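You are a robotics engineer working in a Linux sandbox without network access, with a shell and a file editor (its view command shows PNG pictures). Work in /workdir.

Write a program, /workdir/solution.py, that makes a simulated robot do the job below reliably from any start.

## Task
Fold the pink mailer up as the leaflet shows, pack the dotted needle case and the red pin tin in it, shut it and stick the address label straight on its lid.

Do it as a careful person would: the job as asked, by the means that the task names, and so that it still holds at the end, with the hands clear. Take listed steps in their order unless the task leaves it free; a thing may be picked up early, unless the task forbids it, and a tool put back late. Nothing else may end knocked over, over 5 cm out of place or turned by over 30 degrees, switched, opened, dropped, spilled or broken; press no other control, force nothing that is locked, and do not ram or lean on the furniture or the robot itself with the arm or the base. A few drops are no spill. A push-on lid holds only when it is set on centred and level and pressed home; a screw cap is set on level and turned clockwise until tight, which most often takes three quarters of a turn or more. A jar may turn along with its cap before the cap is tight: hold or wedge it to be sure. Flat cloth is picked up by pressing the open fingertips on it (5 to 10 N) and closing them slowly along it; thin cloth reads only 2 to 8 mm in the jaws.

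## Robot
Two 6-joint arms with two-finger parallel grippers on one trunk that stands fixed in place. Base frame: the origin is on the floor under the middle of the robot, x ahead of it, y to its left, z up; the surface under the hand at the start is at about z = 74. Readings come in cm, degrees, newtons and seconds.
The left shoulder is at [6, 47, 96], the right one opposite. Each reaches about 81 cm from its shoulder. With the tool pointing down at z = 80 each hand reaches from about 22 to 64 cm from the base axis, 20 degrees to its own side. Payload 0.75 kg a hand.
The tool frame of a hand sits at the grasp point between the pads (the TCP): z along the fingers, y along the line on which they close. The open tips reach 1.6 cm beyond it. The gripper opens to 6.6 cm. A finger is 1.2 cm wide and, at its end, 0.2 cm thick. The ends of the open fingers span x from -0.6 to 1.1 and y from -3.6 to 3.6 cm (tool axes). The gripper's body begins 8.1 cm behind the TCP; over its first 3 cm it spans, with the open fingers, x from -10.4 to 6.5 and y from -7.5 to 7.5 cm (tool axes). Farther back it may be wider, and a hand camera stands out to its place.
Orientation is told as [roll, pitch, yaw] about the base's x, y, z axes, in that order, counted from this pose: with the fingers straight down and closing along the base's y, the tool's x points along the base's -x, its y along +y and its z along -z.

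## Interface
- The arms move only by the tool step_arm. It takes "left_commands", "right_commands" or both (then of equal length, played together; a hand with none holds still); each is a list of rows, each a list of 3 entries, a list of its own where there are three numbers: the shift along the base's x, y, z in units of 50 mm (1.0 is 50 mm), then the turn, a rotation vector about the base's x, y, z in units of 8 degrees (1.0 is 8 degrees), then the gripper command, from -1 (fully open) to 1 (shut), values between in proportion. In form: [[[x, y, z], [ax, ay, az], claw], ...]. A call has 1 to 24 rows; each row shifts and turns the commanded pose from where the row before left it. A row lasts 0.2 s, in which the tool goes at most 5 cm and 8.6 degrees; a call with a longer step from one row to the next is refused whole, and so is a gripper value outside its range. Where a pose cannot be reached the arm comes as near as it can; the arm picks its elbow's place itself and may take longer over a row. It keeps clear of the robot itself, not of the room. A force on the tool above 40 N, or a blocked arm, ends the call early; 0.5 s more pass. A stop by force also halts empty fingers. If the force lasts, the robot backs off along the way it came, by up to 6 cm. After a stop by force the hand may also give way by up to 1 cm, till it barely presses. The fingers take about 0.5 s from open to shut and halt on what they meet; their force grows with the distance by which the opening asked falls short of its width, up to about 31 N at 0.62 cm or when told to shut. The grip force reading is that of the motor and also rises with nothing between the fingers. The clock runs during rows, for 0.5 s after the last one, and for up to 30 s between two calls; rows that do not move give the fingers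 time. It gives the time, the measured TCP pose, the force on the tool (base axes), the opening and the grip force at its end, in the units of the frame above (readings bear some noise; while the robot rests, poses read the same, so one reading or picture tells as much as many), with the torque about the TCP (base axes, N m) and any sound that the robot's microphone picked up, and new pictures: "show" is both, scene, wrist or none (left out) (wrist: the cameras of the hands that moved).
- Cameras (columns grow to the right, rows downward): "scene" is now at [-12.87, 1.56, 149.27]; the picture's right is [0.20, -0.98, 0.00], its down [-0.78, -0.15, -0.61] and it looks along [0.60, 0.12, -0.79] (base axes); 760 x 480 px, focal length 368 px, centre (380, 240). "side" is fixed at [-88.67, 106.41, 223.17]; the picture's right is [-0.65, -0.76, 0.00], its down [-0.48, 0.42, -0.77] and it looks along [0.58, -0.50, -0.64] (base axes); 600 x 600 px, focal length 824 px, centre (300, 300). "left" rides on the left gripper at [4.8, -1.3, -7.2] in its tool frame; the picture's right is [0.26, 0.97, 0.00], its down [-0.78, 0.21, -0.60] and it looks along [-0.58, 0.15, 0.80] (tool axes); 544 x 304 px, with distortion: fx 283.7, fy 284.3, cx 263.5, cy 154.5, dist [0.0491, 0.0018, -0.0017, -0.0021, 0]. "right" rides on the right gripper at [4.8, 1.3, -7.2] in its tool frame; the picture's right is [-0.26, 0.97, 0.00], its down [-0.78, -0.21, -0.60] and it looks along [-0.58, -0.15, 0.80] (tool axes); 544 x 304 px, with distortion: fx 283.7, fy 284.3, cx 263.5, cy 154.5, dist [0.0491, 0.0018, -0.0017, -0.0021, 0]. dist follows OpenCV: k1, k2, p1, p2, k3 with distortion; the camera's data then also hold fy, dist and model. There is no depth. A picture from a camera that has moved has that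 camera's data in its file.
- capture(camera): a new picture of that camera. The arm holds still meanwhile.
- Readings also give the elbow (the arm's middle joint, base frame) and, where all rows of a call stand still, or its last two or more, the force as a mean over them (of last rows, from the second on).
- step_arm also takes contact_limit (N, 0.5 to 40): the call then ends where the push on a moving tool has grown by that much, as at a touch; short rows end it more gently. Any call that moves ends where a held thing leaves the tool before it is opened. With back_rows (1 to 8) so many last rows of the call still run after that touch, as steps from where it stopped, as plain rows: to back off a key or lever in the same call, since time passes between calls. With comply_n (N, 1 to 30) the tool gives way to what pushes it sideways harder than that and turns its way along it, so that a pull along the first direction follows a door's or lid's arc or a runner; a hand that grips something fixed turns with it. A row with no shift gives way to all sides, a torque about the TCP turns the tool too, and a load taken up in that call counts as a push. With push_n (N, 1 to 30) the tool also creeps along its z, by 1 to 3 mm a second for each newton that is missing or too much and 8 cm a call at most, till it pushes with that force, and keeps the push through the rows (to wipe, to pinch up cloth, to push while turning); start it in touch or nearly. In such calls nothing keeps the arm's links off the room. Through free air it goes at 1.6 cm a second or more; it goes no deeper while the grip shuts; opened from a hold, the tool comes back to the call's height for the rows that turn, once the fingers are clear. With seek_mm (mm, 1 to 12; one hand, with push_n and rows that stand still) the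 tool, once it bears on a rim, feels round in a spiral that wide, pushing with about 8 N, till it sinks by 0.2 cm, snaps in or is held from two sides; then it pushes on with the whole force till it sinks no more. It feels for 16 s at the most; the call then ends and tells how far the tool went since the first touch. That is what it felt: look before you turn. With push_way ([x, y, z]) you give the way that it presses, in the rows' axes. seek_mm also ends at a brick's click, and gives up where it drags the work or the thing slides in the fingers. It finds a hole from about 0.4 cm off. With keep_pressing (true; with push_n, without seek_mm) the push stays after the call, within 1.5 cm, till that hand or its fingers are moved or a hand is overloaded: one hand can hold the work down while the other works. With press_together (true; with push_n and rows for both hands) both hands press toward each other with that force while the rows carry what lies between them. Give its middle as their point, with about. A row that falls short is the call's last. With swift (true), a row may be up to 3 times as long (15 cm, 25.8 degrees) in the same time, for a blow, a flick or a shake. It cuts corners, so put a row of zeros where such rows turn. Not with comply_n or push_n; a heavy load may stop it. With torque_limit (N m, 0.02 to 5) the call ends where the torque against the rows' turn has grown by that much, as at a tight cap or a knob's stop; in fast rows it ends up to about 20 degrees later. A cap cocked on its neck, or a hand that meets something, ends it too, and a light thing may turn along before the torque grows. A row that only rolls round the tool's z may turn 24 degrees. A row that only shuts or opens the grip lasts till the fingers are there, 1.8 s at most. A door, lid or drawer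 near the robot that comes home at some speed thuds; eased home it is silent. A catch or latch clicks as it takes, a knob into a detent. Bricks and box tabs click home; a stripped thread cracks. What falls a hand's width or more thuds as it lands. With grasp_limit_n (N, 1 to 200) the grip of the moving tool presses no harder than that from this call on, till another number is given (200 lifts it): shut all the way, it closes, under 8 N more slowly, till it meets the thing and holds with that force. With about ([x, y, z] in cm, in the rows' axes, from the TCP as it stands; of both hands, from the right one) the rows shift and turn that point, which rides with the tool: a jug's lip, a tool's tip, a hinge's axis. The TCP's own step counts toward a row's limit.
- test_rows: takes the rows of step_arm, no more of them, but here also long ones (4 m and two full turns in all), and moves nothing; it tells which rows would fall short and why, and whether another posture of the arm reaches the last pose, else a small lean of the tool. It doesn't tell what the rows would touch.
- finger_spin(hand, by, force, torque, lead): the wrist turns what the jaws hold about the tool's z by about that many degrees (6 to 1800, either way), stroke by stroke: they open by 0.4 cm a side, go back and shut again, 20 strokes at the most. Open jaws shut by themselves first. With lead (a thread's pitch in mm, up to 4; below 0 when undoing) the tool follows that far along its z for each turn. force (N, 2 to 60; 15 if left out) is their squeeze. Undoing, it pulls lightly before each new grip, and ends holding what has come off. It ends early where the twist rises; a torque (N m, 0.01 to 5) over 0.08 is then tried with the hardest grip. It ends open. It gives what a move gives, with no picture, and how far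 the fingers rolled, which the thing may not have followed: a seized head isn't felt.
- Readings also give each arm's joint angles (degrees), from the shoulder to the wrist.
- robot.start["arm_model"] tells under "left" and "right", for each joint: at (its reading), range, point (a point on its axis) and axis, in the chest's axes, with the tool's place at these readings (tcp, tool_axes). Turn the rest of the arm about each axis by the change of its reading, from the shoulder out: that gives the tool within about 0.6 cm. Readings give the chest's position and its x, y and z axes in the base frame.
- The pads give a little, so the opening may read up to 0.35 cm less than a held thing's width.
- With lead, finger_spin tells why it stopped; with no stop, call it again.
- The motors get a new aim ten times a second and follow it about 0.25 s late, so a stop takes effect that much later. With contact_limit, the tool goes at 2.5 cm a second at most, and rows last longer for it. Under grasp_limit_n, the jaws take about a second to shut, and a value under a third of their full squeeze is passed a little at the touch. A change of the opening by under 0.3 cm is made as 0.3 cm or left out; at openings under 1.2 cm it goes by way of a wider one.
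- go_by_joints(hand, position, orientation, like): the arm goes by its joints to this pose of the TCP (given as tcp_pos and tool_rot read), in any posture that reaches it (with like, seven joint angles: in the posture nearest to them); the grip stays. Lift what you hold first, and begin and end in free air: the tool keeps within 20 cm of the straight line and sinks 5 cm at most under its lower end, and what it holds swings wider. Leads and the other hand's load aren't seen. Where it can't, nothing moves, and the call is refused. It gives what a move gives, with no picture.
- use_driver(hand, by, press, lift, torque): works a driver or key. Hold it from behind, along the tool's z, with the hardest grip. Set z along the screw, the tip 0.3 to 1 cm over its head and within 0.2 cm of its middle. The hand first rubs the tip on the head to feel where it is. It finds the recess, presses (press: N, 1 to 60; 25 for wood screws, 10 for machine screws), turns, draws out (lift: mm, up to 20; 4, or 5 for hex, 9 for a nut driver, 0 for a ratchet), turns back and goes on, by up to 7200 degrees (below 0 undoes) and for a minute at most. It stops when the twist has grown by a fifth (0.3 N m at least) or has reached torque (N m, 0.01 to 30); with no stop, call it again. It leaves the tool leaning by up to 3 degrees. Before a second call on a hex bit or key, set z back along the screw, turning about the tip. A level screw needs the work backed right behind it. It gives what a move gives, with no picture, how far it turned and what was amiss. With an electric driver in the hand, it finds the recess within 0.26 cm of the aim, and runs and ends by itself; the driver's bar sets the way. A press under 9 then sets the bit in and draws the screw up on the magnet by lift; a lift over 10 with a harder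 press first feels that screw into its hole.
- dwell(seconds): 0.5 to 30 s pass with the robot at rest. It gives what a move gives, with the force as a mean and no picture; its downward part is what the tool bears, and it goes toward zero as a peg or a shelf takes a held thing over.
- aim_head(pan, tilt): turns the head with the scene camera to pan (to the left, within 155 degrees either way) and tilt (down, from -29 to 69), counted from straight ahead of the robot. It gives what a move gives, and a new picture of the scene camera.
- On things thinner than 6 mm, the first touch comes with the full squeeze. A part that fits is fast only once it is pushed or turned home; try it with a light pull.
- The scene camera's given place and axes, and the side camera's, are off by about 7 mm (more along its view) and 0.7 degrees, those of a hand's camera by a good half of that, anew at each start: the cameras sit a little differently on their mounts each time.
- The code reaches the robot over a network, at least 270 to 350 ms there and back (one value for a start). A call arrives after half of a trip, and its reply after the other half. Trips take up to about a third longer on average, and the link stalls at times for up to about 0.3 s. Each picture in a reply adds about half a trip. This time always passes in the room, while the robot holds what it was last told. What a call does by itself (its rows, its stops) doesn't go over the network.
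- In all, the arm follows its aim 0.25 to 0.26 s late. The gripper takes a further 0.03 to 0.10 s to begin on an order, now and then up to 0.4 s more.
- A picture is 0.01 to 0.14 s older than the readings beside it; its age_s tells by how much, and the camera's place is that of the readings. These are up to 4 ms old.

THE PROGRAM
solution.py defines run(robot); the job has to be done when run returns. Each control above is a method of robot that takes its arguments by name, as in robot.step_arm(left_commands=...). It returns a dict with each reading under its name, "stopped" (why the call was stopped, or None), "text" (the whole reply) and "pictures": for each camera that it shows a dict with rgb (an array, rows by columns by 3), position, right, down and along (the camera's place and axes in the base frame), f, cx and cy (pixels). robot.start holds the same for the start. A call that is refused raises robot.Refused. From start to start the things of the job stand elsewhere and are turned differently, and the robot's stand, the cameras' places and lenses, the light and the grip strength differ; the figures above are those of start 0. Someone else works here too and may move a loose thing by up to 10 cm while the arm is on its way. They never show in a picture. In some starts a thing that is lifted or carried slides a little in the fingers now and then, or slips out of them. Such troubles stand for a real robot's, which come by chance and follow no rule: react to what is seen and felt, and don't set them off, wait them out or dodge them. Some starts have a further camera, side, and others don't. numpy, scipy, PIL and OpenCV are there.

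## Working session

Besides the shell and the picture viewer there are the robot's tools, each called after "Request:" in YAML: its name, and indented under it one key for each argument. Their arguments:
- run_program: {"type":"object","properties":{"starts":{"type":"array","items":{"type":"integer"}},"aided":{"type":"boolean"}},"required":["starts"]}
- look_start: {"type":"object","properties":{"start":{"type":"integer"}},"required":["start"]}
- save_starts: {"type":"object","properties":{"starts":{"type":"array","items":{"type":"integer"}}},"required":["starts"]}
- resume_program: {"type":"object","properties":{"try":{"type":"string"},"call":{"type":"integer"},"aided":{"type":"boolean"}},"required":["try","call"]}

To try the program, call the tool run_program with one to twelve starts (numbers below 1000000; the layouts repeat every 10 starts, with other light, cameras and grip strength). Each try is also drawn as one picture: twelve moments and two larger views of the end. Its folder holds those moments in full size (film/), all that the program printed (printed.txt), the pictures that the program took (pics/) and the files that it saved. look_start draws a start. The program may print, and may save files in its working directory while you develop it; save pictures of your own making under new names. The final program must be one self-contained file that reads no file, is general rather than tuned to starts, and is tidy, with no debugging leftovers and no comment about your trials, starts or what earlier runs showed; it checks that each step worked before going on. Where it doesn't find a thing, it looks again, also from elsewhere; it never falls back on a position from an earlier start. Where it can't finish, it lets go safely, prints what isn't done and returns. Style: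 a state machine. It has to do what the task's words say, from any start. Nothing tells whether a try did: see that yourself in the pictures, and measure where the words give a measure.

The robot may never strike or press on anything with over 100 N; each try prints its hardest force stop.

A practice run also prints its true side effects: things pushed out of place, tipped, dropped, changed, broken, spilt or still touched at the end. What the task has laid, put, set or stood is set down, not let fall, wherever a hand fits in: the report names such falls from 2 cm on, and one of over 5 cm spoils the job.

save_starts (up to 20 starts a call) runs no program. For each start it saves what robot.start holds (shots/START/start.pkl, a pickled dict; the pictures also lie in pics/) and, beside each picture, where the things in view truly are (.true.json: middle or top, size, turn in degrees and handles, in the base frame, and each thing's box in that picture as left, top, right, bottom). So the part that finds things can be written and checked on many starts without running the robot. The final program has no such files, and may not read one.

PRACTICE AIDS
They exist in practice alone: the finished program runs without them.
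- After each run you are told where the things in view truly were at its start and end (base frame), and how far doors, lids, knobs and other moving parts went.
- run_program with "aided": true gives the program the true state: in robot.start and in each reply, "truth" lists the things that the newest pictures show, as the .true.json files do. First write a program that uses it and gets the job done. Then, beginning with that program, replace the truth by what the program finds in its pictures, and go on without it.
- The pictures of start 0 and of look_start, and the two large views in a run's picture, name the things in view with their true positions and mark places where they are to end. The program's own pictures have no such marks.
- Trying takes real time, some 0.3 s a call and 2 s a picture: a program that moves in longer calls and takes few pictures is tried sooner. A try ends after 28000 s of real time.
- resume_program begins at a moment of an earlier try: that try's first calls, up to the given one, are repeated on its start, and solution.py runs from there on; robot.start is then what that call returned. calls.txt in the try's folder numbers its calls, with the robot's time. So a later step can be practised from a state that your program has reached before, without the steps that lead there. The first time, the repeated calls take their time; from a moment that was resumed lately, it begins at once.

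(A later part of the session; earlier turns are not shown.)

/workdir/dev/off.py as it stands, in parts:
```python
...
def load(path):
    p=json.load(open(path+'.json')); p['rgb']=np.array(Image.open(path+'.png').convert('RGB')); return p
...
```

```bash
cd /workdir; cat dev/base.py dev/dbg.py dev/mk.sh dev/o.sh dev/off.py dev/e16.py
```

```text
# --------------------------------------------------------------------- job

class Failed(Exception):
    """A step did not work and cannot be mended."""


def leaning(up, x):
    """Tool axes for a hand that stands along `up` from its fingertips."""
    return aim(-np.asarray(up, float), x)


def gaze(arm, target, R, distance):
    """Where the fingertips go for the hand camera to have the target between them."""
    return target - distance * R @ vec(-0.45, 0.13 * arm.side, 0.88)


class Base(Body):
    def __init__(self, robot):
        super().__init__(robot)
        self.belief = Belief(self.arms)

    @property
    def box(self):
        return self.belief.box

    def report(self, *words):
        pass

    def view(self, name):
        """The newest picture of a camera, taken now if the last move gave none."""
        picture = self.reply.get("pictures", {}).get(name)
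        if picture is None:
            picture = self.robot.capture(camera=name)["pictures"][name]
        view = View(name, picture, {arm.name: arm for arm in self.arms}.get(name))
        view.correct(self.belief.state)
        return view

    def rest_pose(self, arm):
        return vec(33, 27 * arm.side, 97), leaning(Z, -X)

    def travel(self, poses, grip=None, **options):
        """Takes hands to {arm: (tip, R)} on straight lines and lets them settle."""
        paths = {arm: arm.swing_to(*pose) + [Way(rows=1)] for arm, pose in poses.items()}
        for ways in paths.values():
            ways[0].grip = grip
        return self.move(paths, step=4.5, swing=8, **options)

    def survey(self):
        self.travel({arm: self.rest_pose(arm) for arm in self.arms}, OPEN)
        self.note(self.robot.aim_head(pan=0, tilt=52))
        print("head", self.belief.search(self.view("scene")), self.belief.state[POSE])

    def calibrate(self):
        place = self.box.place
        for lean, x, out in ((vec(0, 0.5, 1), -X, 4), (vec(-0.1, 0.1, 1), Y, 13), (vec(0.1, 0.2, 1), X, 11),
                             (vec(0.35, 0.6, 1), Y, 6), (vec(-0.3, -0.1, 1), -X, 12)):
            poses = {}
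            for arm in self.arms:
                mirror = vec(1, arm.side, 1)
                R = leaning(lean * mirror, x * mirror)
                tip = gaze(arm, place + (2, out * arm.side, 0), R, 14)
                poses[arm] = vec(tip[0], arm.side * max(arm.side * tip[1], 12 + arm.side * place[1]), max(tip[2], 86)), R
            self.travel(poses, show="wrist")
            for arm in self.arms:
                share = self.belief.observe(self.view(arm.name), 60)
                self.report(arm.name, round(share, 2))
ARM_MODEL={'left': {'at': [42.39, 14.3, 0.0, 82.33, 0.0, 84.36, 42.16], 'range': [[-175.0, 175.0], [-104.0, 70.0], [0.0, 0.0], [2.0, 178.0], [-175.0, 175.0], [-105.0, 126.0], [-175.0, 175.0]], 'point': [[6.0, 47.0, -4.8], [6.0, 47.0, 0.0], [6.0, 47.0, 0.0], [15.73, 38.11, 27.6], [30.41, 24.72, 25.29], [37.74, 18.02, 24.14], [37.61, 18.15, 13.66]], 'axis': [[0.0, 0.0, -1.0], [0.6742, 0.7386, 0.0], [0.0, 0.0, 0.0], [0.6742, 0.7386, 0.0], [-0.7336, 0.6697, 0.1155], [0.6742, 0.7386, 0.0], [0.0128, -0.0117, 0.9999]], 'slides': [False, False, False, False, False, False, False], 'tcp': [37.49, 18.26, 4.16], 'tool_axes': [[-0.9999, 0.0032, 0.0121], [0.0033, 0.9999, 0.0116], [-0.012, 0.0117, -0.9999]]}, 'right': {'at': [51.75, 15.18, 0.0, 77.61, 0.17, 88.13, 51.47], 'range': [[-175.0, 175.0], [-104.0, 70.0], [0.0, 0.0], [2.0, 178.0], [-175.0, 175.0], [-105.0, 126.0], [-175.0, 175.0]], 'point': [[6.0, -47.0, -4.81], [6.0, -47.0, 0.0], [6.0, -47.0, 0.0], [14.42, -36.32, 27.39], [26.79, -20.63, 26.42], [32.97, -12.79, 25.93], [32.84, -12.9, 15.46]], 'axis': [[0.0, 0.0, 1.0], [-0.7853, 0.6191, 0.0], [0.0, 0.0, 0.0], [-0.7853, 0.6191, 0.0], [0.6184, 0.7844, -0.0487], [-0.7852, 0.6192, 0.003], [-0.0123, -0.0108, -0.9999]], 'slides': [False, False, False, False, False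, False, False], 'tcp': [32.73, -13.0, 5.96], 'tool_axes': [[-0.9999, -0.0038, 0.0116], [-0.004, 0.9999, -0.0107], [-0.0115, -0.0108, -0.9999]]}}
import time,pickle
np.set_printoptions(precision=2,suppress=True,linewidth=200)
LOG=[];T={}
KNOWN={'t','taken','chest position','chest axes','head pan, tilt'}|{h+'_'+k for h in HANDS for k in ['tcp_pos','tool_rot','force','wrist_torque','gripper_width','gripper_force','joint angles','elbow']}
class Spy:
    def __init__(s,r): s.r=r; s.start=dict(r.start); print('model' if 'arm_model' in s.start else 'nomodel',end=' '); s.start.setdefault('arm_model',ARM_MODEL); s.Refused=r.Refused; s.log('start',r.start,{})
    def log(s,n,r,k):
        T['now']=set()
        for t in r.get('truth') or []: T[t['name']]=t; T['now'].add(t['name'])
        LOG.append({a:(v if a!='pictures' else {c:{a:b for a,b in p.items() if a!='rgb'} for c,p in v.items()}) for a,v in r.items()}); LOG[-1].update(real=time.time(),call=n,args=k)
        for l in r['text'].split('\n'):
            if l.split(':')[0] in KNOWN or any(w in l for w in('joints allow','mean force','still pressing','changed by as much','stops so far')): continue
            print('   !',len(LOG)-1,l[:200])
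        return r
    def __getattr__(s,n): return lambda **k:s.log(n,getattr(s.r,n)(**k),k)
def tstate():
    if 'pink mailer' not in T: return ''
    m=T['pink mailer']; ab=lambda n:''.join(w[0] for w in n.split()[2:]).upper()
    return f"M{m['centre']}{m['yaw']:.0f}/{m['tilt']} "+' '.join(f"{ab(n)}={T[n]['now']:.0f}" for n in sorted(T['now']) if 'now' in T[n] and abs(T[n]['now'])>1.5)
def tframe():
    m=T['pink mailer']; c=vec(*m['centre']); c[2]=74.9; y=m['yaw']
    return c,vec(cos(y),sin(y),0),vec(-sin(y),cos(y),0)
def run(robot):
    import sys,traceback
    old=sys.stdout; sys.stdout=open('out.txt','w'); t0=time.time()
    try: main(Spy(robot))
    except Exception: traceback.print_exc(file=sys.stdout)
    finally:
        print('real',round(time.time()-t0)); sys.stdout.close(); sys.stdout=old
        pickle.dump(LOG,open('log.pkl','wb'))
#!/bin/bash
cd /workdir; python3 dev/build.py geo.py arm.py model.py sight.py base.py dbg.py "$@"
#!/bin/bash
# newest run's outputs
n=$(ls runs | tail -1 | cut -d_ -f1); for d in runs/${1:-$n}_*; do echo "== $d"; cut -c1-${W:-200} $d/out.txt; done; date
# offline helpers
import sys,pickle,json,glob,time; sys.path.insert(0,'/workdir/dev')
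for _f in 'geo arm model sight'.split(): exec(open(f'/workdir/dev/{_f}.py').read())
from PIL import Image
np.set_printoptions(precision=2,suppress=True,linewidth=200)
def load(path):
    p=json.load(open(path+'.json')); p['rgb']=np.array(Image.open(path+'.png').convert('RGB')); return p
def overlay(view,box,g=0.7):
    im=(255*(view.rgb/255)**g).astype(np.uint8).copy(); _,_,px,n=view.outline(box); ok=view.steps(px,n,(-2,-1,0,1,2)).max(1)>.15 if len(px) else []
    for p,o in zip(px,ok): cv2.circle(im,tuple(np.int32(p*8)),8,(0,255,0) if o else (0,0,255),-1,cv2.LINE_AA,3)
    if view.arm:
        for y in (-3.3,3.3):
            for x in (-.5,.5): cv2.circle(im,tuple(np.int32(view.project(view.tip+view.tool@vec(x,y,0))*8)),16,(255,255,0),-1,cv2.LINE_AA,3)
        im=im[::-1,::-1].copy()
    else:
        c=np.int32(view.project(box.place)); x0=int(np.clip(c[0]-136,0,760-272)); y0=int(np.clip(c[1]-90,0,480-152)); im=cv2.resize(im[y0:y0+152,x0:x0+272],(544,304))
    return im
def sheet(ims,cols=2,f='/workdir/tmp/a.png'):
    ims=list(ims)+[0*ims[0]]*(-len(ims)%cols); Image.fromarray(np.vstack([np.hstack(ims[i:i+cols]) for i in range(0,len(ims),cols)])).save(f)
def truth(s):
    T={}
    for f in glob.glob(f'/workdir/shots/{s}/pics/*.true.json'):
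        for t in json.load(open(f))['things']: T[t['name']]=t
    return T
def main(robot):
    b=Base(robot); L,R=b.arms; s=which(robot.r)
    b.survey(); b.calibrate(); box=b.box; u,v=box.u,box.v
    def st(m,a=R,off=0*Z):
        print(len(LOG)-1,m,'uvz',box.local(a.tip+off),'F',a.force,'w',a.width,tstate())
    V={9:((0,14),(0,20),(8,16)),19:((-10,14),(-10,20),(0,16)),29:((7,14),(7,20),(0,16))}[s]
    hold=box.at(0,2,SKIN); Rl=leaning(box.way(-sin(45),0,cos(45)),u)
    for tilt,N in V:
        print('--',tilt,N)
        Rr=leaning(box.way(0,-sin(tilt),cos(tilt)),-u); y=Rr[:,1]*np.sign(Rr[:,1]@v); off=3.3*y
        P=lambda k:box.at(5,-5.15-5.45*cos(k),5.45*sin(k)-SKIN)+off
        F=lambda k:(N-(N-9)*k/60)*box.way(-0.3*cos(k),cos(k),-sin(k))+2*box.way(0,sin(k),cos(k))
        b.travel({L:(hold+5*Z-3*u,Rl),R:(P(0)-.5*v+4*Z,Rr)}); L.grip=SHUT
        b.move({L:[Way(hold+1*Z)],R:[Way(P(0)-.5*v+.6*Z,rows=2)]})
        b.touch(R,-2*Z,5); st('touch',R,-off); dz=(R.tip-P(0))[2]*Z
        b.move({L:[Way(hold,rows=2),Way(push=-24*Z,rows=3)],R:[Way(push=-5*Z)]},free=False)
        b.go(R,Way(P(0)+dz,push=-5*Z+4*v,rows=5),Way(push=-5*Z+F(0)*.6,rows=2),Way(push=-4*Z+F(0),rows=2),free=False); st('push',R,-off)
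        b.go(R,*[Way(P(k)+dz,push=F(k)) for k in (0,6,12,18)],step=.3,free=False); st('rise',R,-off)
        if T['pink mailer front wall']['now']>6:
            b.go(R,*[Way(P(k)+dz,push=F(k)) for k in (26,34,42)],step=.4,free=False); st('rise',R,-off)
            b.go(R,*[Way(P(k)+dz,push=F(k)) for k in (51,60,70)],step=.4,free=False); st('rise',R,-off)
        ok=T['pink mailer front wall']['now']>20
        b.move({L:[Way(),Way(hold+3*Z)],R:[Way(R.tip+1*Z-1.5*v),Way(R.tip+4*Z-4*v)]}); st('off')
        if ok: break
    if not ok: return
    # overbend by steps
    R1=leaning(Z,-v); H=box.at(3.5,-5.15); hold=box.at(-10,0,SKIN); Rl=leaning(box.way(-sin(25),0,cos(25)),-v); hold=box.at(-4,2,SKIN)
    Q=lambda k,r:H+r*box.way(0,-cos(k),sin(k))+0.65*box.way(0,-sin(k),-cos(k))*min(1,(190-k)/60)
    b.travel({L:(hold+3*Z,leaning(box.way(-sin(40),0,cos(40)),u)),R:(H-7*v+5*Z,R1)},SHUT)
    b.move({L:[Way(hold),Way(push=-18*Z,rows=2)],R:[Way(H-6.5*v+.5*Z)]},free=False)
    first=True
    for ang,dw,push in {9:((100,0,0),(135,0,0),(135,10,0),(135,30,0),(180,0,8)),19:((120,0,0),(150,0,0),(150,10,0),(180,0,15),(180,10,15)),29:((180,0,6),(180,10,6))}[s]:
        W=[Way(Q(k,4.0)) for k in np.linspace(50,ang,7)]
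        pre=[Way(H-5.3*v+.6*Z),Way(H-4.6*v+1.8*Z)] if first else []; first=False
        b.go(R,*pre,*W,*([Way(push=-push*Z,rows=3)] if push else []),step=.7,free=False); st('bent %d'%ang)
        if dw: b.note(robot.dwell(seconds=dw))
        b.go(R,*W[::-1],Way(H-5.5*v+1.5*Z),step=1.5,free=False); st('back')
    if s==29:
        b.move({L:[Way(L.tip+15*Z-10*u)],R:[Way(R.tip+10*Z-2*v)]})
        Rl=aim(vec(0.1,-.75,-.65),vec(0,.65,-.75)); 
        for x,up in ((-X,Z),(Y,Z),(X,Z)):
            Rl=aim(vec(0,-.8,-.6),vec(0,.6,-.8))
            b.travel({L:(vec(36,12,91),Rl),R:(vec(36,-12,88),leaning(up,x))},OPEN,show='both')
            pickle.dump((b.belief.state,L.q,R.q,b.reply['pictures']),open(f'g{len(LOG)}.pkl','wb'))
```

View /workdir/start0/pics/000_scene.png

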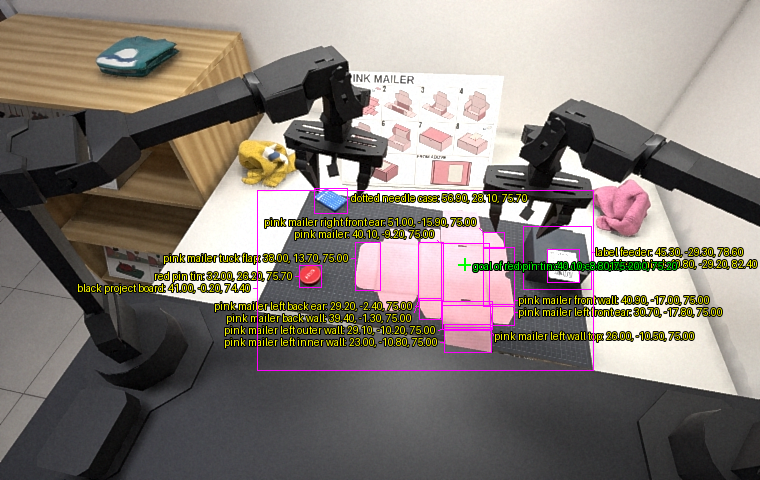

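```bash
cd /workdir; ls tmp pics runs | head -120; cat start0/pics/*true.json 2>/dev/null | head -5; python3 - <<'E'
import json,glob
f=glob.glob('shots/7/pics/*scene*.true.json')[0]
for t in json.load(open(f))['things']: print(json.dumps(t)[:330])
E
```

```text
pics:

runs:
002_start2
003_start2
004_start9
005_start2
005_start9
006_start2
006_start7
008_start19
008_start29
008_start39
008_start9
009_start17
009_start27
009_start37
009_start7
010_start17
010_start27
010_start37
010_start47
010_start57
010_start7
011_start7
012_start7
013_start7
014_start7
015_start7
016_start7
017_start17
018_start17
019_start17
020_start17
021_start17
022_start19
022_start29
022_start9
023_start19
023_start29
023_start9

tmp:
a.png
b.png
bundle.pkl
fit1.py
fit2.py
fit3.py
id.pkl
m0.png
m1.png
t.py
{"name": "pink mailer", "centre": [34.7, 1.0, 75.0], "size": [16.6, 10.3, 0.3], "yaw": -95.0, "tilt": 0, "foot_top_z": [74.9, 75.2], "box": [375, 313, 453, 367]}
{"name": "dotted needle case", "centre": [54.7, 28.7, 75.7], "size": [8.0, 5.2, 1.6], "yaw": 35.0, "tilt": 0, "foot_top_z": [74.9, 76.5], "box": [311, 249, 337, 275]}
{"name": "pink mailer inside", "top": [35.1, 1.0, 75.2], "size": [12.2, 7.6], "yaw": -95.0}
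{"name": "red pin tin", "centre": [31.1, 30.2, 75.7], "size": [5.0, 5.0, 1.6], "yaw": 161.0, "tilt": 0, "foot_top_z": [74.9, 76.5], "box": [279, 322, 301, 344]}
{"name": "address label", "centre": [40.8, -32.6, 82.4], "size": [6.0, 7.5, 0.0], "yaw": -91.0, "tilt": 0, "foot_top_z": [82.4, 82.5], "box": [555, 303, 589, 335]}
{"name": "pink mailer left inner wall", "centre": [36.2, 18.1, 75.0], "handles": [[36.3, 20.1, 75.0]], "moves": "turns", "axis": [1.0, -0.08, 0.0], "pivot": [35.9, 15.5, 75.0], "now": -0.0, "shut_open": [90.0, 0.0], "box": [329, 306, 362, 343]}
{"name": "pink mailer left wall top", "centre": [35.9, 15.2, 75.0], "moves": "turns", "axis": [1.0, -0.08, 0.0], "pivot": [35.9, 14.8, 75.0], "now": -0.0, "shut_open": [90.0, 0.0], "box": [350, 309, 364, 344]}
{"name": "pink mailer left outer wall", "centre": [35.7, 12.1, 75.0], "moves": "turns", "axis": [1.0, -0.08, 0.0], "pivot": [35.4, 9.3, 75.0], "now": 0.0, "shut_open": [90.0, 0.0], "box": [352, 308, 386, 350]}
{"name": "pink mailer right wall top", "centre": [33.5, -13.1, 75.0], "moves": "turns", "axis": [-1.0, 0.08, 0.0], "pivot": [33.6, -12.8, 75.0], "now": -0.0, "shut_open": [90.0, 0.0], "box": [474, 333, 479, 372]}
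{"name": "pink mailer left back ear", "centre": [43.3, 10.6, 75.0], "handles": [[43.1, 12.3, 75.0]], "moves": "turns", "axis": [1.0, -0.08, 0.0], "pivot": [43.3, 8.3, 75.0], "now": 0.0, "shut_open": [90.0, 0.0], "box": [369, 296, 392, 313]}
{"name": "pink mailer right outer wall", "centre": [33.8, -10.0, 75.0], "moves": "turns", "axis": [-1.0, 0.08, 0.0], "pivot": [34.0, -7.3, 75.0], "now": 0.0, "shut_open": [90.0, 0.0], "box": [448, 327, 477, 373]}
{"name": "pink mailer right inner wall", "centre": [33.3, -16.1, 75.0], "handles": [[33.1, -18.0, 75.0]], "moves": "turns", "axis": [-1.0, 0.08, 0.0], "pivot": [33.5, -13.4, 75.0], "now": -0.0, "shut_open": [90.0, 0.0], "box": [477, 334, 504, 377]}
{"name": "pink mailer left front ear", "centre": [27.9, 11.9, 75.0], "handles": [[28.4, 13.5, 75.0]], "moves": "turns", "axis": [1.0, -0.08, 0.0], "pivot": [27.5, 9.6, 75.0], "now": -0.0, "shut_open": [90.0, 0.0], "box": [352, 347, 376, 372]}
{"name": "pink mailer right front ear", "centre": [26.1, -8.5, 75.0], "handles": [[26.4, -10.3, 75.0]], "moves": "turns", "axis": [-1.0, 0.08, 0.0], "pivot": [26.1, -6.3, 75.0], "now": -0.0, "shut_open": [90.0, 0.0], "box": [444, 368, 468, 391]}
{"name": "pink mailer right back ear", "centre": [41.6, -9.8, 75.0], "handles": [[41.1, -11.5, 75.0]], "moves": "turns", "axis": [-1.0, 0.08, 0.0], "pivot": [42.0, -7.6, 75.0], "now": 0.0, "shut_open": [90.0, 0.0], "box": [452, 309, 473, 330]}
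{"name": "black project board", "centre": [40.9, -3.6, 74.4], "size": [72.0, 37.0, 0.9], "yaw": -91.0, "tilt": 0, "foot_top_z": [74.0, 74.9], "box": [268, 250, 613, 427]}
```

```bash
cd /workdir; cat dev/e13.py; echo ------; cat dev/e12.py; cut -c1-170 runs/018_start17/out.txt | head -40
```

```text
def main(robot):
    b=Body(robot); L,R=b.arms
    c,u,v=tframe()
    def st(m,a=R):
        t=a.tip-c; print(len(LOG)-1,m,'uvz',vec(t@u,t@v,t[2]),'F',a.force,'w',a.width,tstate(),[T[n]['now'] for n in T if n.endswith('front wall') or n.endswith('right front ear')])
    if robot.start['t']>1:
        b.go(L,Way(L.tip+5*Z),Way(L.tip+15*Z-12*u))
        Rl=aim(-Z*cos(35)+u*sin(35),-v); hold=c-7*u-7*v
        H=c+7.95*u-7.1*v+0.13*Z; R1=aim(-Z,-v)
        b.move({L:[Way(hold+3*Z,Rl),Way(hold+.2*Z,rows=3),Way(push=-12*Z,rows=2)],R:[Way(H+9*Z+6*u,R1,1),Way(H+6*u+1*Z),Way()]},free=False); st('start')
        for ang in (45,60,90,120,145):
            P=lambda k,r:H+r*(u*cos(k)+Z*sin(k))+0.4*(u*sin(k)-Z*cos(k))
            W=[Way(P(k,3.2)) for k in np.linspace(25,ang,5)]
            b.go(R,*W,step=0.6,free=False); st('bent %d'%ang)
            b.go(R,*W[::-1],Way(H+6*u+1*Z),free=False); st('back')
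        b.note(robot.dwell(seconds=10)); st('dwell')
        return
    n=v; tilt=7; hold=c+2*u+4*v; Rl=aim(-Z*cos(40)+u*sin(40),u)
    Rr=aim(-Z*cos(tilt)+n*sin(tilt),-u); y=Rr[:,1]*np.sign(Rr[:,1]@n); e=c+2.8*u-10.6*v-0.6*n+3.3*y
    b.move({L:[Way(hold+7*Z,Rl,1),Way(hold+2*Z)],R:[Way(e+8*Z,Rr,-1),Way(e+2*Z)]})
    b.touch(R,-4*Z,6); st('touch')
    b.go(L,Way(hold+0.2*Z,rows=3),Way(push=-22*Z,rows=3),free=False)
    b.go(R,Way(R.aimed[0]+n*1.6),step=0.1,free=False,push_n=3,push_way=[0,0,-1]); st('slide')
    b.grip(R,1,7); st('shut'); robot.capture(camera='right')
    for k in range(9):
        b.go(R,Way(R.aimed[0]+0.2*Z),step=0.1,free=False); st('rise')
        if R.width<0.3 and R.force[0]>-2: break
------
def main(robot):
    b=Body(robot); L,R=b.arms
    c,u,v=tframe()
    def st(m,a=R):
        t=a.tip-c; print(len(LOG)-1,m,'uvz',vec(t@u,t@v,t[2]),'F',a.force,'w',a.width,tstate())
    def lift(name,edge,n,r,xs,tilt,hold,Rl,N,over):
        Rr=aim(-Z*cos(tilt)+n*sin(tilt),xs); y=Rr[:,1]*np.sign(Rr[:,1]@n); e=edge-0.8*n+3.3*y
        b.move({L:[Way(hold+7*Z,Rl,1),Way(hold+2*Z)],R:[Way(e+8*Z,Rr,-1),Way(e+2*Z)]})
        b.touch(R,-4*Z); st('touch')
        b.go(L,Way(hold+0.2*Z,rows=3),Way(push=-22*Z,rows=3),free=False)
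        b.go(R,Way(R.aimed[0]+n*(0.8+over)),step=0.1,free=False,push_n=2,push_way=[0,0,-1]); st('slide')
        b.grip(R,1,N); st('shut')
        t0=R.aimed[0]
        for k in (15,35,55):
            b.go(R,Way(t0+r*sin(k)*Z+n*(r*(1-cos(k)))),step=0.4,free=False); st('rise')
            if T[name]['now']<5 and k>15: return False
        return T[name]['now']>30
    def bend(H,ax,n,xs,angs,rmax):
        R1=aim(-Z,xs); t1=H+2.9*Z
        b.go(R,Way(grip=-1),Way(t1-0.8*n,R1)); st('open')
        for ang in angs:
            b.go(R,Way(t1,R1,0),Way(grip=1),Way(rows=3),step=0.6,grasp_limit_n=200,free=False); st('regrip')
            if ang:
                b.go(R,*[Way(H+turn(ax*k)@(t1-H),turn(ax*min(k,rmax))@R1) for k in np.linspace(0,ang,6)[1:]],swing=4,free=False); st('bent %d'%ang)
            b.go(R,Way(grip=-1),Way(t1,R1),Way(rows=2)); st('back')
        b.note(robot.dwell(seconds=10)); st('dwell')
    for tilt,N,over in ((14,5,0.8),(25,6,1.3)):
        if lift('pink mailer right front ear',c+12.67*u-7.1*v,-u,4.72,-v,tilt,c-3*u-7*v,aim(-Z*cos(25)+u*sin(25),-v),N,over):
            bend(c+7.95*u-7.1*v+0.13*Z,-v,-u,-v,(0,30,55),25); break
        b.go(R,Way(R.tip+3*Z,grip=-1))
    b.move({L:[Way(L.tip+8*Z-3*u)],R:[Way(R.tip+9*Z)]})
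    for tilt,N,over in ((8,6,2.0),(8,10,3.0)):
        if lift('pink mailer front wall',c+2.8*u-10.6*v,v,5.45,-u,tilt,c+2*u+4*v,aim(-Z*cos(40)+u*sin(40),u),N,over):
            b.go(L,Way(L.tip+8*Z-10*u))
            bend(c+2.8*u-5.15*v+0.13*Z,-u,v,-u,(0,25,45),45); break
        b.go(R,Way(R.tip+3*Z,grip=-1))
    robot.capture(camera='right')
2 touch uvz [10.53 -7.22  0.91] F [-0.8 -1.9  3.7] w 6.6 M[34.7, 1.0, 75.0]-95/0 
4 slide uvz [ 8.8  -6.95  1.2 ] F [-1.6 -3.6  3.8] w 6.6 M[34.7, 1.0, 75.0]-95/0 
5 shut uvz [ 8.63 -7.05  1.06] F [ 0.4 -0.2 -0.3] w 0.0 M[34.7, 1.0, 75.0]-95/0 
6 rise uvz [ 8.44 -7.03  2.34] F [ 0.2  0.3 -3.1] w 0.0 M[34.7, 1.0, 75.0]-95/0 
7 rise uvz [ 7.84 -6.92  3.79] F [-0.1 -1.  -2.5] w 0.0 M[34.7, 1.0, 75.0]-95/0 
10 touch uvz [10.68 -7.09  1.64] F [0.2 0.7 3.8] w 6.55 M[34.7, 1.0, 75.0]-95/0 
12 slide uvz [ 9.9  -6.43  1.53] F [ -5.7 -22.2   8.7] w 6.6 M[34.7, 1.1, 75.0]-95/0 
13 shut uvz [ 9.85 -6.24  1.5 ] F [ -3.3 -20.1   6.1] w 6.54 M[34.7, 1.1, 75.0]-95/0 
14 rise uvz [ 9.76 -6.12  2.58] F [ -2.5 -17.4   1.6] w 6.53 M[34.7, 1.1, 75.0]-95/0 RFE=12
15 rise uvz [ 6.87 -6.64  6.09] F [-0.8 -0.1  0.5] w 4.95 M[34.7, 1.1, 75.0]-95/0 RFE=32
16 rise uvz [ 5.73 -6.57  7.23] F [ 0.5 -0.8 -0.1] w 0.0 M[34.8, 1.1, 75.0]-95/0 RFE=32
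17 open uvz [ 8.34 -6.82  3.74] F [-0.9 -2.1  0.4] w 6.6 M[34.8, 1.1, 75.0]-95/0 RFE=32
18 regrip uvz [ 7.94 -7.11  3.03] F [-1.1 -1.5  0. ] w 0.0 M[34.8, 1.1, 75.0]-95/0 RFE=32
19 back uvz [ 7.91 -7.13  3.03] F [-0.6 -1.8  0.1] w 6.57 M[34.8, 1.1, 75.0]-95/0 RFE=32
20 regrip uvz [ 7.9  -7.13  3.02] F [-0.1 -1.1  1.2] w 0.0 M[34.8, 1.1, 75.0]-95/0 RFE=32
   ! 21 stops so far: 1, the hardest at 40 N
   ! 21 stopped in row 4 (right hand): the force on the tool passed its limit at 40 N (the readings are from after the stop) (hand on the other arm); the commanded pose i
21 bent 30 uvz [ 8.67 -6.25  3.76] F [-1.5 -2.2  0.7] w 0.0 M[34.8, 1.1, 75.0]-95/0 RFE=32
   ! 22 stops so far: 1, the hardest at 40 N
22 back uvz [ 8.09 -7.2   2.79] F [ 0.8  2.5 -0.6] w 6.6 M[34.8, 1.1, 75.0]-95/0 RFE=32
   ! 23 stops so far: 1, the hardest at 40 N
23 regrip uvz [ 7.95 -7.23  2.92] F [ 1.2  2.2 -1.9] w 0.0 M[34.8, 1.1, 75.1]-95/0 RFE=32
   ! 24 stops so far: 2, the hardest at 46 N
   ! 24 stopped in row 4 (right hand): the force on the tool passed its limit at 46 N (the readings are from after the stop) (hand on the other arm); the commanded pose i
24 bent 55 uvz [ 8.12 -5.66  3.94] F [ 0.8  2.2 -1.3] w 0.0 M[34.8, 1.1, 75.0]-95/0 RFE=32
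   ! 25 stops so far: 2, the hardest at 46 N
25 back uvz [ 7.99 -7.33  3.27] F [ 1.9  3.5 -2.2] w 6.6 M[34.8, 1.1, 75.1]-95/0 RFE=32
   ! 26 stops so far: 2, the hardest at 46 N
26 dwell uvz [ 8.01 -7.39  3.39] F [ 1.6  2.  -1.2] w 6.6 M[34.8, 1.1, 75.1]-95/0 RFE=32
   ! 27 stops so far: 2, the hardest at 46 N
   ! 28 stops so far: 2, the hardest at 46 N
   ! 29 right hand out of reach, approached as far as the arm can: row 9 (row 9: the arm would meet the robot's body; short by 0.3 cm and 0.0 degrees)
   ! 29 stops so far: 2, the hardest at 46 N
29 touch uvz [ 2.95 -8.21  1.05] F [-0.1 -0.4  1.3] w 6.6 M[34.8, 1.1, 75.1]-95/0 RFE=32
   ! 30 stops so far: 2, the hardest at 46 N
   ! 31 stops so far: 2, the hardest at 46 N
   ! 32 stops so far: 2, the hardest at 46 N
32 slide uvz [ 2.27 -7.22  0.62] F [-6.5 -5.   2.7] w 6.6 M[34.8, 1.1, 75.0]-95/0 RFE=32
   ! 33 stops so far: 2, the hardest at 46 N
33 shut uvz [ 1.96 -7.86  0.45] F [-8.3 -0.6  3.3] w 5.13 M[34.9, 1.2, 75.0]-95/0 RFE=32
```

```bash
cd /workdir; ls runs/018_start17 runs/018_start17/pics runs/018_start17/film; cat dev/build.py
```

```text
runs/018_start17:
calls.txt
film
film.png
log.pkl
out.txt
pics
printed.txt
solution.py

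runs/018_start17/film:
00_0s.png
01_12s.png
02_17s.png
03_34s.png
04_48s.png
05_53s.png
06_65s.png
07_78s.png
08_95s.png
09_110s.png
10_120s.png
11_136s.png

runs/018_start17/pics:
000_left.json
000_left.png
000_right.json
000_right.png
000_scene.json
000_scene.png
000_side.json
000_side.png
063_right.json
063_right.png
import sys,glob,pickle,os,json
tab=json.load(open('dev/starts.json')) if os.path.exists('dev/starts.json') else {}
for f in glob.glob('shots/*/start.pkl'):
    s=f.split('/')[1]
    if s not in tab:
        d=pickle.load(open(f,'rb')); tab[s]=[d['pictures']['scene']['f'],d['head pan, tilt'][0]]
json.dump(tab,open('dev/starts.json','w'))
src=''.join(open('dev/'+f).read()+'\n' for f in sys.argv[1:])
src+='STARTS='+repr({int(k):v for k,v in tab.items()})+'''
def which(robot):
    try: k=(robot.start['pictures']['scene']['f'],robot.start['head pan, tilt'][0])
    except Exception: return -1
    return min(STARTS,key=lambda s:abs(STARTS[s][0]-k[0])+abs(STARTS[s][1]-k[1]))
'''
open('solution.py','w').write(src); compile(src,'s','exec')
```

```bash
cd /workdir; cat dev/e9.py; echo -----; cat dev/e10.py; echo ----; cat dev/e11.py; for d in runs/01[1-6]_start7; do echo == $d; cut -c1-170 $d/out.txt | grep -v '!' | head -14; done
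```

```text
def main(a):
    c,u,v=a.frame()
    def st(m='',h='right'):
        t=a.tip(h)-c; print(m,'uvz',V(t@u,t@v,t[2]),'F',a.F(h),'w',a.last[h+'_gripper_width'],a.last[h+'_gripper_force'],end=' '); a.state()
    Rl=aim(unit(-Z+u*np.tan(np.radians(40))),u); hold=c+2.0*u+4*v
    n=v; e=c+2.8*u-11.5*v; Rr=aim(unit(-Z+n*np.tan(np.radians(3))),-u); y=Rr[:,1]*np.sign(Rr[:,1]@n); off=3.3*y
    a.path(left=[(hold+8*Z-3*u,Rl,1),(hold+2*Z,Rl)],right=[(e+off+12*Z+8*u,Rr,-1),(e+off+2.0*Z,Rr)],step=4,turn=8)
    a.touch('left',-4*Z); a.by('left',0*Z,wait=8,push_n=15,push_way=[0,0,-1],keep_pressing=True); st('hold','left')
    a.touch('right',-4*Z)
    a.by('right',1.3*n,step=0.08,push_n=2,push_way=[0,0,-1]); st('slide')
    a.go('right',None,None,g=1,wait=3,grasp_limit_n=4); st('shut')
    t0=a.ctip('right')
    for k in (2,3.5,5):
        a.go('right',t0+Z*(1.0*k)+n*(0.09*k*k),step=0.2); st('rise')
    if a.T['pink mailer front wall']['now']<30: return
    a.by('left',8*Z-10*u,step=3)
    c,u,v=a.frame(); H=c+2.8*u-5.15*v+0.13*Z
    R1=aim(-Z,-u); t1=H+3.2*Z
    a.go('right',None,None,g=-1,wait=2); st('open')
    for ang in (0,25,45):
        a.path(right=[(t1-1.2*n,R1,-1),(t1,R1,0),(t1,R1,1)],step=0.3,wait=4,kw=dict(grasp_limit_n=200)); st('regrip')
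        if ang:
            W=[(H+rot(-u,k)@(t1-H),rot(-u,k)@R1) for k in np.linspace(0,ang,6)[1:]]
            a.path(right=W,turn=3); st('bent %d'%ang)
        a.path(right=[(None,None,-1),(t1,R1)],step=1,wait=3); st('back')
    a.take(a.r.dwell(seconds=20)); st('dwell')
    a.cap('right')
-----
def main(a):
    rng=np.random.default_rng(0)
    P={'left':V(36,9,80),'right':V(33,-10,80)}
    a.path(step=4,**{h:[(P[h],R0,1)] for h in HANDS})
    for k in range(36):
        s=[0.4,1.0,2.0][k%3]
        W={h:[(P[h]+rng.normal(size=3)*s*V(1,1,.6),rot(rng.normal(size=3),s*2)@R0)] for h in HANDS}
        a.path(step=[0.3,1,2][k//3%3],**W)
        if k%4==0: a.path(wait=4,**{h:[(None,None)] for h in HANDS})
    a.path(step=1,**{h:[(P[h]-3*Z,R0)] for h in HANDS})
    a.path(step=0.3,wait=3,**{h:[(P[h]-5.4*Z,R0)] for h in HANDS})
    for k in range(40):
        W={}
        for h in HANDS:
            r=unit((P[h]-V(6,47 if h=='left' else -47,0))*V(1,1,0)); t=np.cross(Z,r)
            d=rng.uniform(0.5,1.7)
            W[h]=[(a.tip(h)-d*Z-r*d*rng.uniform(0.2,1.2)+t*rng.uniform(-1,1)*d,rot(rng.normal(size=3),2.5)@R0)]
        a.path(step=0.4,wait=3,**W)
    a.path(**{h:[(P[h],R0)] for h in HANDS})
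----
def main(robot):
    b=Body(robot); L,R=b.arms
    c,u,v=tframe()
    def st(m,a=R):
        t=a.tip-c; print(len(LOG)-1,m,'uvz',vec(t@u,t@v,t[2]),'err',a.tip-a.aimed[0],'F',a.force,'w',a.width,tstate())
    Rl=aim(-Z*cos(40)+u*sin(40),u); hold=c+2.0*u+4*v
    n=v; e=c+2.8*u-11.5*v; Rr=aim(-Z+n*0.06,-u); y=Rr[:,1]*np.sign(Rr[:,1]@n); off=3.3*y
    b.move({L:[Way(hold+8*Z-3*u,Rl,1),Way(hold+3*Z)],R:[Way(e+off+12*Z+8*u,Rr,-1),Way(e+off+3*Z)]})
    b.move({L:[Way(hold+1.2*Z)],R:[Way(e+off+1.2*Z)]})
    b.touch(R,-3*Z); st('touch')
    b.go(L,Way(hold+0.2*Z,rows=2),Way(push=-22*Z,rows=3),free=False); st('hold',L)
    b.grip(R,1,4); st('shut')
    t0=R.aimed[0]; N=10
    W=[Way(push=N*n*0.8,rows=2)]+[Way(t0+5.45*sin(k)*Z+n*(5.45*(1-cos(k))*0.6),push=N*n*0.8*cos(k)) for k in range(10,51,10)]
    b.go(R,*W,free=False,grasp_limit_n=N); st('rise'); st('hold',L)
    if T['pink mailer front wall']['now']<30: return
    b.go(L,Way(L.tip+8*Z-10*u))
    c,u,v=tframe(); H=c+2.8*u-5.15*v+0.13*Z
    R1=aim(-Z,-u); t1=H+3.2*Z
    b.go(R,Way(grip=-1),Way(R.tip-1*n-1.5*Z)); st('open')
    for ang in (0,25,45):
        b.go(R,Way(t1-1.5*n,R1,-1),Way(t1,R1,0),Way(grip=1),Way(rows=2),step=0.6,grasp_limit_n=200,free=False); st('regrip')
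        if ang:
            b.go(R,*[Way(H+turn(-u*k)@(t1-H),turn(-u*k)@R1) for k in np.linspace(0,ang,6)[1:]],swing=4,free=False); st('bent %d'%ang)
        b.go(R,Way(grip=-1),Way(t1,R1),Way(rows=2)); st('back')
    b.note(robot.dwell(seconds=15)); st('dwell')
    robot.capture(camera='right')
== runs/011_start7
hold tip [32.47  3.22 75.07] F [-4.7  7.9 12.1] w 0.0 24.9 FL 12.1  M [34.7, 1.0, 75.0] -95.0 0 BW=-0 FW=0 LBE=0 LFE=0 LIW=-0 LOW=0 LWT=-0 RBE=-0 RFE=0 ROW=0
== tilt 12 5
touch tip [ 30.75 -16.13  75.69] F [0.9 1.2 1. ] w 6.57 0.0 FL 16.1  M [34.8, 1.0, 75.0] -95.0 0 BW=-0 FW=0 LFE=0 LOW=0 LWT=-0 RBE=-0 RFE=0 RIW=-0 ROW=0 RWT=-0
slide tip [ 30.75 -16.12  75.69] F [-1.7 -4.5  4.7] w 6.6 0.0 FL 16.2  M [34.8, 0.9, 75.0] -95.0 0 BW=-0 FW=0 LFE=0 LOW=0 LWT=-0 RBE=-0 RFE=0 RIW=-0 ROW=0 RWT=-0
slide tip [ 30.68 -15.76  75.68] F [-3.4 -6.8  8.2] w 6.6 0.1 FL 14.1  M [34.8, 0.9, 75.0] -95.0 0 BW=-0 FW=0 LFE=0 LOW=0 LWT=-0 RBE=-0 RFE=0 RIW=-0 ROW=0 RWT=-0
slide tip [ 30.75 -15.7   75.64] F [-3.6 -9.2  6.2] w 6.6 0.1 FL 15.5  M [34.8, 0.9, 75.0] -95.0 0 BW=-0 FW=0 LFE=0 LOW=0 LWT=-0 RBE=-0 RFE=0 RIW=-0 ROW=0 RWT=-0
shut tip [ 30.77 -15.77  75.63] F [ -4.  -10.3   4.1] w 6.42 4.4 FL 15.5  M [34.8, 0.9, 75.0] -95.0 0 BW=-0 FW=0 LFE=0 LOW=0 LWT=-0 RBE=-0 RFE=0 RIW=-0 ROW=0 RWT=-0
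rise tip [ 30.75 -16.06  75.59] F [-2.6 -7.8 -0.5] w 5.89 4.2 FL 14.8  M [34.8, 0.9, 75.0] -95.0 0 BW=-0 FW=0 LFE=0 LOW=0 LWT=-0 RBE=-0 RFE=0 RIW=-0 ROW=0 RWT=-0
rise tip [ 30.75 -16.21  75.61] F [ 1.1 -6.9 -2.6] w 5.55 3.7 FL 15.0  M [34.8, 0.9, 75.0] -95.0 0 BW=-0 FW=0 LFE=0 LOW=0 LWT=-0 RBE=-0 RFE=0 RIW=-0 ROW=1 RWT=-0
rise tip [ 30.75 -16.2   76.06] F [ 0.3 -6.7 -2.5] w 5.55 3.4 FL 14.2  M [34.8, 0.9, 75.0] -95.0 0 BW=-0 FW=0 LFE=0 LOW=0 LWT=-0 RBE=-0 RFE=0 RIW=1 ROW=2 RWT=1
rise tip [ 30.76 -16.26  76.48] F [ 0.  -8.5 -2.5] w 5.27 4.6 FL 15.3  M [34.9, 0.9, 75.0] -95.0 0 BW=-0 FW=0 LFE=0 LOW=0 LWT=-0 RBE=-0 RFE=0 RIW=3 ROW=2 RWT=3
rise tip [ 30.78 -16.26  77.07] F [-0.9 -8.4  0.6] w 4.96 3.9 FL 15.1  M [34.9, 0.9, 75.0] -95.0 0 BW=-0 FW=0 LFE=0 LOW=0 LWT=-0 RBE=-0 RFE=0 RIW=8 ROW=0 RWT=8
== tilt 35 5
touch tip [ 30.88 -16.61  77.26] F [1.4 0.7 2.5] w 6.51 0.0 FL 15.9  M [34.9, 0.9, 75.0] -95.0 0 BW=-0 FW=0 LBE=0 LFE=0 LOW=0 LWT=-0 RFE=0 RIW=-0 ROW=0 RWT=-0
== runs/012_start7
hold uvz [-5.43 -1.38  0.15] F [-3.6  4.7 12.9] w 0.0 25.2  M [34.7, 1.0, 75.0] -95.0 0 BW=0 FW=0 LBE=0 LFE=0 LIW=-0 LOW=0 LWT=-0 RFE=-0 ROW=-0 RWT=-0
touch uvz [ 4.75 -8.37  0.38] F [-0.3 -1.8  0.4] w 6.6 0.1  M [34.8, 1.0, 75.0] -95.0 0 BW=0 FW=0 LBE=0 LFE=0 LIW=-0 LOW=0 LWT=-0 RFE=-0 ROW=0 RWT=-0
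slide uvz [ 4.84 -7.75  0.39] F [-2.  -2.2  2.2] w 6.6 0.0  M [34.8, 1.0, 75.0] -95.0 0 BW=0 FW=0 LBE=0 LFE=0 LIW=-0 LOW=0 LWT=-0 RFE=-0 ROW=0 RWT=-0
shut uvz [ 4.52 -8.55  0.21] F [-3.8 -1.1  2.5] w 1.74 3.0  M [35.6, 1.1, 75.0] -91.0 0 BW=0 FW=0 LBE=0 LFE=0 LIW=-0 LOW=0 LWT=-0 RFE=0 ROW=0 RWT=-0
rise uvz [ 4.88 -8.8   0.29] F [-4.5  0.1  0.4] w 0.78 2.5  M [35.7, 1.1, 75.0] -90.0 0 BW=0 FW=0 LBE=0 LFE=0 LIW=-0 LOW=0 LWT=-0 RFE=0 ROW=0 RWT=-0
rise uvz [ 5.   -8.92  0.59] F [-3.8  1.  -2.7] w 0.0 3.2  M [35.9, 1.1, 75.0] -89.0 0 BW=0 FW=3 LBE=0 LFE=0 LIW=-0 LOW=0 LWT=-0 RFE=0 ROW=0 RWT=-0
rise uvz [ 5.07 -8.74  1.22] F [-6.1 -1.5 -4.3] w 0.0 2.5  M [36.0, 1.1, 75.0] -88.0 0 BW=0 FW=9 LBE=0 LFE=0 LIW=-0 LOW=0 LWT=-0 RFE=0 ROW=0 RWT=-0
rise uvz [ 5.28 -6.18  2.7 ] F [ 0.7 -0.2 -2.2] w 0.0 0.0  M [36.0, 1.1, 75.0] -88.0 0 BW=0 FW=0 LBE=0 LFE=0 LIW=-0 LOW=0 LWT=-0 RFE=0 ROW=0 RWT=-0
rise uvz [ 5.21 -5.35  3.76] F [ 0.4  0.6 -1.8] w 0.0 0.1  M [36.0, 1.1, 75.0] -88.0 0 BW=0 FW=0 LBE=0 LFE=0 LIW=-0 LOW=0 LWT=-0 RFE=0 ROW=0 RWT=-0
grip uvz [ 5.14 -5.32  3.85] F [ 0.6  0.4 -2.1] w 0.0 0.0  M [36.0, 1.1, 75.0] -88.0 0 BW=0 FW=0 LBE=0 LFE=0 LIW=-0 LOW=0 LWT=-0 RFE=0 ROW=0 RWT=-0
open uvz [ 5.12 -5.27  3.93] F [ 0.   1.4 -1.3] w 6.6 0.1  M [36.0, 1.1, 75.0] -88.0 0 BW=0 FW=0 LBE=0 LFE=0 LIW=-0 LOW=0 LWT=-0 RFE=0 ROW=0 RWT=-0
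regrip uvz [ 5.03 -5.17  4.52] F [-0.7 -1.5 -1.1] w 2.94 0.1  M [36.0, 1.1, 75.0] -88.0 0 BW=0 FW=0 LBE=0 LFE=0 LIW=-0 LOW=0 LWT=-0 RFE=0 ROW=0 RWT=-0
open uvz [ 5.01 -5.15  4.55] F [ 0.1 -0.2 -0.9] w 6.54 0.0  M [36.0, 1.1, 75.0] -88.0 0 BW=0 FW=0 LBE=0 LFE=0 LIW=-0 LOW=0 LWT=-0 RFE=0 ROW=0 RWT=-0
back uvz [ 4.97 -6.13  4.17] F [ 1.5  3.5 -0.7] w 6.54 0.0  M [36.0, 1.1, 75.0] -88.0 0 BW=0 FW=0 LBE=0 LFE=0 LIW=-0 LOW=0 LWT=-0 RFE=0 ROW=0 RWT=-0
== runs/013_start7
hold uvz [1.98 3.85 0.17] F [-6.3  8.4 14.5] w 0.0 25.2  M [34.7, 1.0, 75.0] -95.0 0 BW=0 FW=0 LBE=0 LFE=-0 LOW=0 L=-0 RBE=0 RFE=0 ROW=0 RWT=-0
slide uvz [ 2.87 -7.63  0.36] F [-3.1 -3.4  3.2] w 6.6 0.0  M [34.8, 0.9, 75.0] -95.0 0 BW=0 FW=0 LBE=0 LFE=-0 LOW=0 L=-0 RBE=0 RFE=0 ROW=0 RWT=-0
shut uvz [ 2.57 -8.72  0.18] F [-6.2 -1.8  1.2] w 2.2 2.6  M [35.4, 0.8, 75.0] -95.0 0 BW=0 FW=0 LBE=0 LFE=0 LOW=0 L=-0 RBE=0 RFE=0 ROW=0 RWT=-0
rise uvz [ 3.08 -8.87  0.53] F [-4.7  0.1 -3. ] w 1.64 2.4  M [35.6, 0.8, 75.0] -95.0 0 BW=0 FW=2 LBE=0 LFE=0 LOW=0 L=-0 RBE=0 RFE=0 ROW=0 RWT=-0
rise uvz [ 3.59 -6.15  2.24] F [-0.1 -0.3 -3. ] w 0.0 0.1  M [35.6, 0.7, 75.0] -95.0 0 BW=0 FW=1 LBE=0 LFE=0 LOW=0 L=-0 RBE=0 RFE=0 ROW=0 RWT=-0
rise uvz [ 3.52 -4.97  3.73] F [-0.1  1.1 -1.9] w 0.0 0.1  M [35.6, 0.7, 75.0] -95.0 0 BW=0 FW=1 LBE=0 LFE=0 LOW=0 L=-0 RBE=0 RFE=0 ROW=0 RWT=-0
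real 93.77256178855896
== runs/014_start7
real 528.0378270149231
== runs/015_start7
1 at uvz [ 3.41 -8.34  2.8 ] err [-0.19 -0.6  -0.39] F [-1.5 -2.1  0.4] w 6.6 M[34.7, 1.0, 75.0]-95/0 
1 at uvz [1.58 3.59 2.27] err [-0.37  0.45 -0.73] F [-1.3  1.9  1.7] w 0.0 M[34.7, 1.0, 75.0]-95/0 
2 at uvz [ 2.74 -8.43  1.43] err [-0.22  0.08  0.04] F [0.1 0.6 1.9] w 6.6 M[34.7, 1.0, 75.0]-95/0 
2 at uvz [2.09 3.8  1.16] err [-0.21 -0.07 -0.04] F [-1.1  2.3  0.3] w 0.0 M[34.7, 1.0, 75.0]-95/0 
4 hold uvz [2.21 4.04 0.17] err [ 0.02  0.05 -0.04] F [ 7.7 -4.6 23.7] w 0.0 M[34.7, 1.0, 75.0]-95/0 
5 touch uvz [ 2.41 -8.39  0.38] err [0. 0. 0.] F [-0.7 -1.2  1.7] w 6.6 M[34.7, 1.0, 75.0]-95/0 
6 shut uvz [ 1.42 -8.1   0.94] err [0.37 0.97 0.56] F [-0.4 -1.4  0.3] w 4.84 M[34.7, 1.0, 75.0]-95/0 
7 rise uvz [ 1.54 -4.82  4.86] err [2.47 0.67 0.3 ] F [ 0.2  0.4 -1.7] w 1.52 M[34.7, 1.0, 75.0]-95/0 
7 hold uvz [2.24 4.02 0.23] err [-0.01  0.02  0.02] F [0.2 0.5 0.6] w 0.0 M[34.7, 1.0, 75.0]-95/0 
real 46
== runs/016_start7
3 touch uvz [ 2.77 -8.31  0.4 ] err [0. 0. 0.] F [2.  2.3 2.8] w 6.6 M[34.7, 1.0, 75.0]-95/0 
4 hold uvz [2.07 3.88 0.15] err [-0.13 -0.06 -0.05] F [ 3.  -4.6 26.4] w 0.0 M[34.7, 1.0, 75.0]-95/0 
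5 shut uvz [  2.65 -10.23   0.26] err [-1.9   0.29 -0.14] F [-6.5 -0.2  0.6] w 0.43 M[34.8, 1.0, 75.0]-95/0 
6 rise uvz [ 3.13 -5.04  4.4 ] err [ 2.06 -0.54 -0.17] F [ 1.   1.4 -1.8] w 0.0 M[34.8, 1.1, 75.0]-95/0 
6 hold uvz [2.02 3.87 0.15] err [-0.13 -0.01 -0.05] F [ 2.7 -4.1 26.2] w 0.0 M[34.8, 1.1, 75.0]-95/0 
real 49
```

```bash
cd /workdir; cat dev/mont.py; ls runs/023_start29/film; python3 -c "
from PIL import Image
import glob
print([ (f,Image.open(f).size) for f in sorted(glob.glob('runs/023_start29/film/*'))[:2]], Image.open('runs/023_start29/film.png').size)
im=Image.open('start0/pics/000_side.png').convert('RGB'); print(im.size)
"
```

```text
import sys,glob,os
from PIL import Image, ImageDraw
# usage: mont.py cols gamma [crop=l,t,r,b] [scale=s] files...
cols=int(sys.argv[1]); g=float(sys.argv[2]); crop=None; sc=1; fs=[]
for a in sys.argv[3:]:
    if a.startswith('crop='): crop=tuple(map(int,a[5:].split(',')))
    elif a.startswith('scale='): sc=float(a[6:])
    else: fs.append((a,crop,sc))
ims=[]
for f,crop,sc in fs:
    im=Image.open(f).convert('RGB')
    if crop: im=im.crop(crop)
    if 'left' in f or 'right' in f: im=im.rotate(180)
    im=im.resize((int(im.width*sc),int(im.height*sc)),Image.LANCZOS).point(lambda v:int(255*(v/255)**g))
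    ImageDraw.Draw(im).text((2,2),f.replace('runs/','').replace('pics/','').replace('.png',''),fill='yellow'); ims.append(im)
w=max(i.width for i in ims);h=max(i.height for i in ims)
W=Image.new('RGB',(w*cols,h*((len(ims)+cols-1)//cols)))
for i,im in enumerate(ims): W.paste(im,(w*(i%cols),h*(i//cols)))
W.save('tmp/a.png'); print(W.size)
00_0s.png
01_3s.png
02_11s.png
03_19s.png
04_29s.png
05_36s.png
06_41s.png
07_47s.png
08_55s.png
09_61s.png
10_68s.png
11_70s.png
[('runs/023_start29/film/00_0s.png', (640, 400)), ('runs/023_start29/film/01_3s.png', (640, 400))] (1280, 1000)
(600, 600)
```

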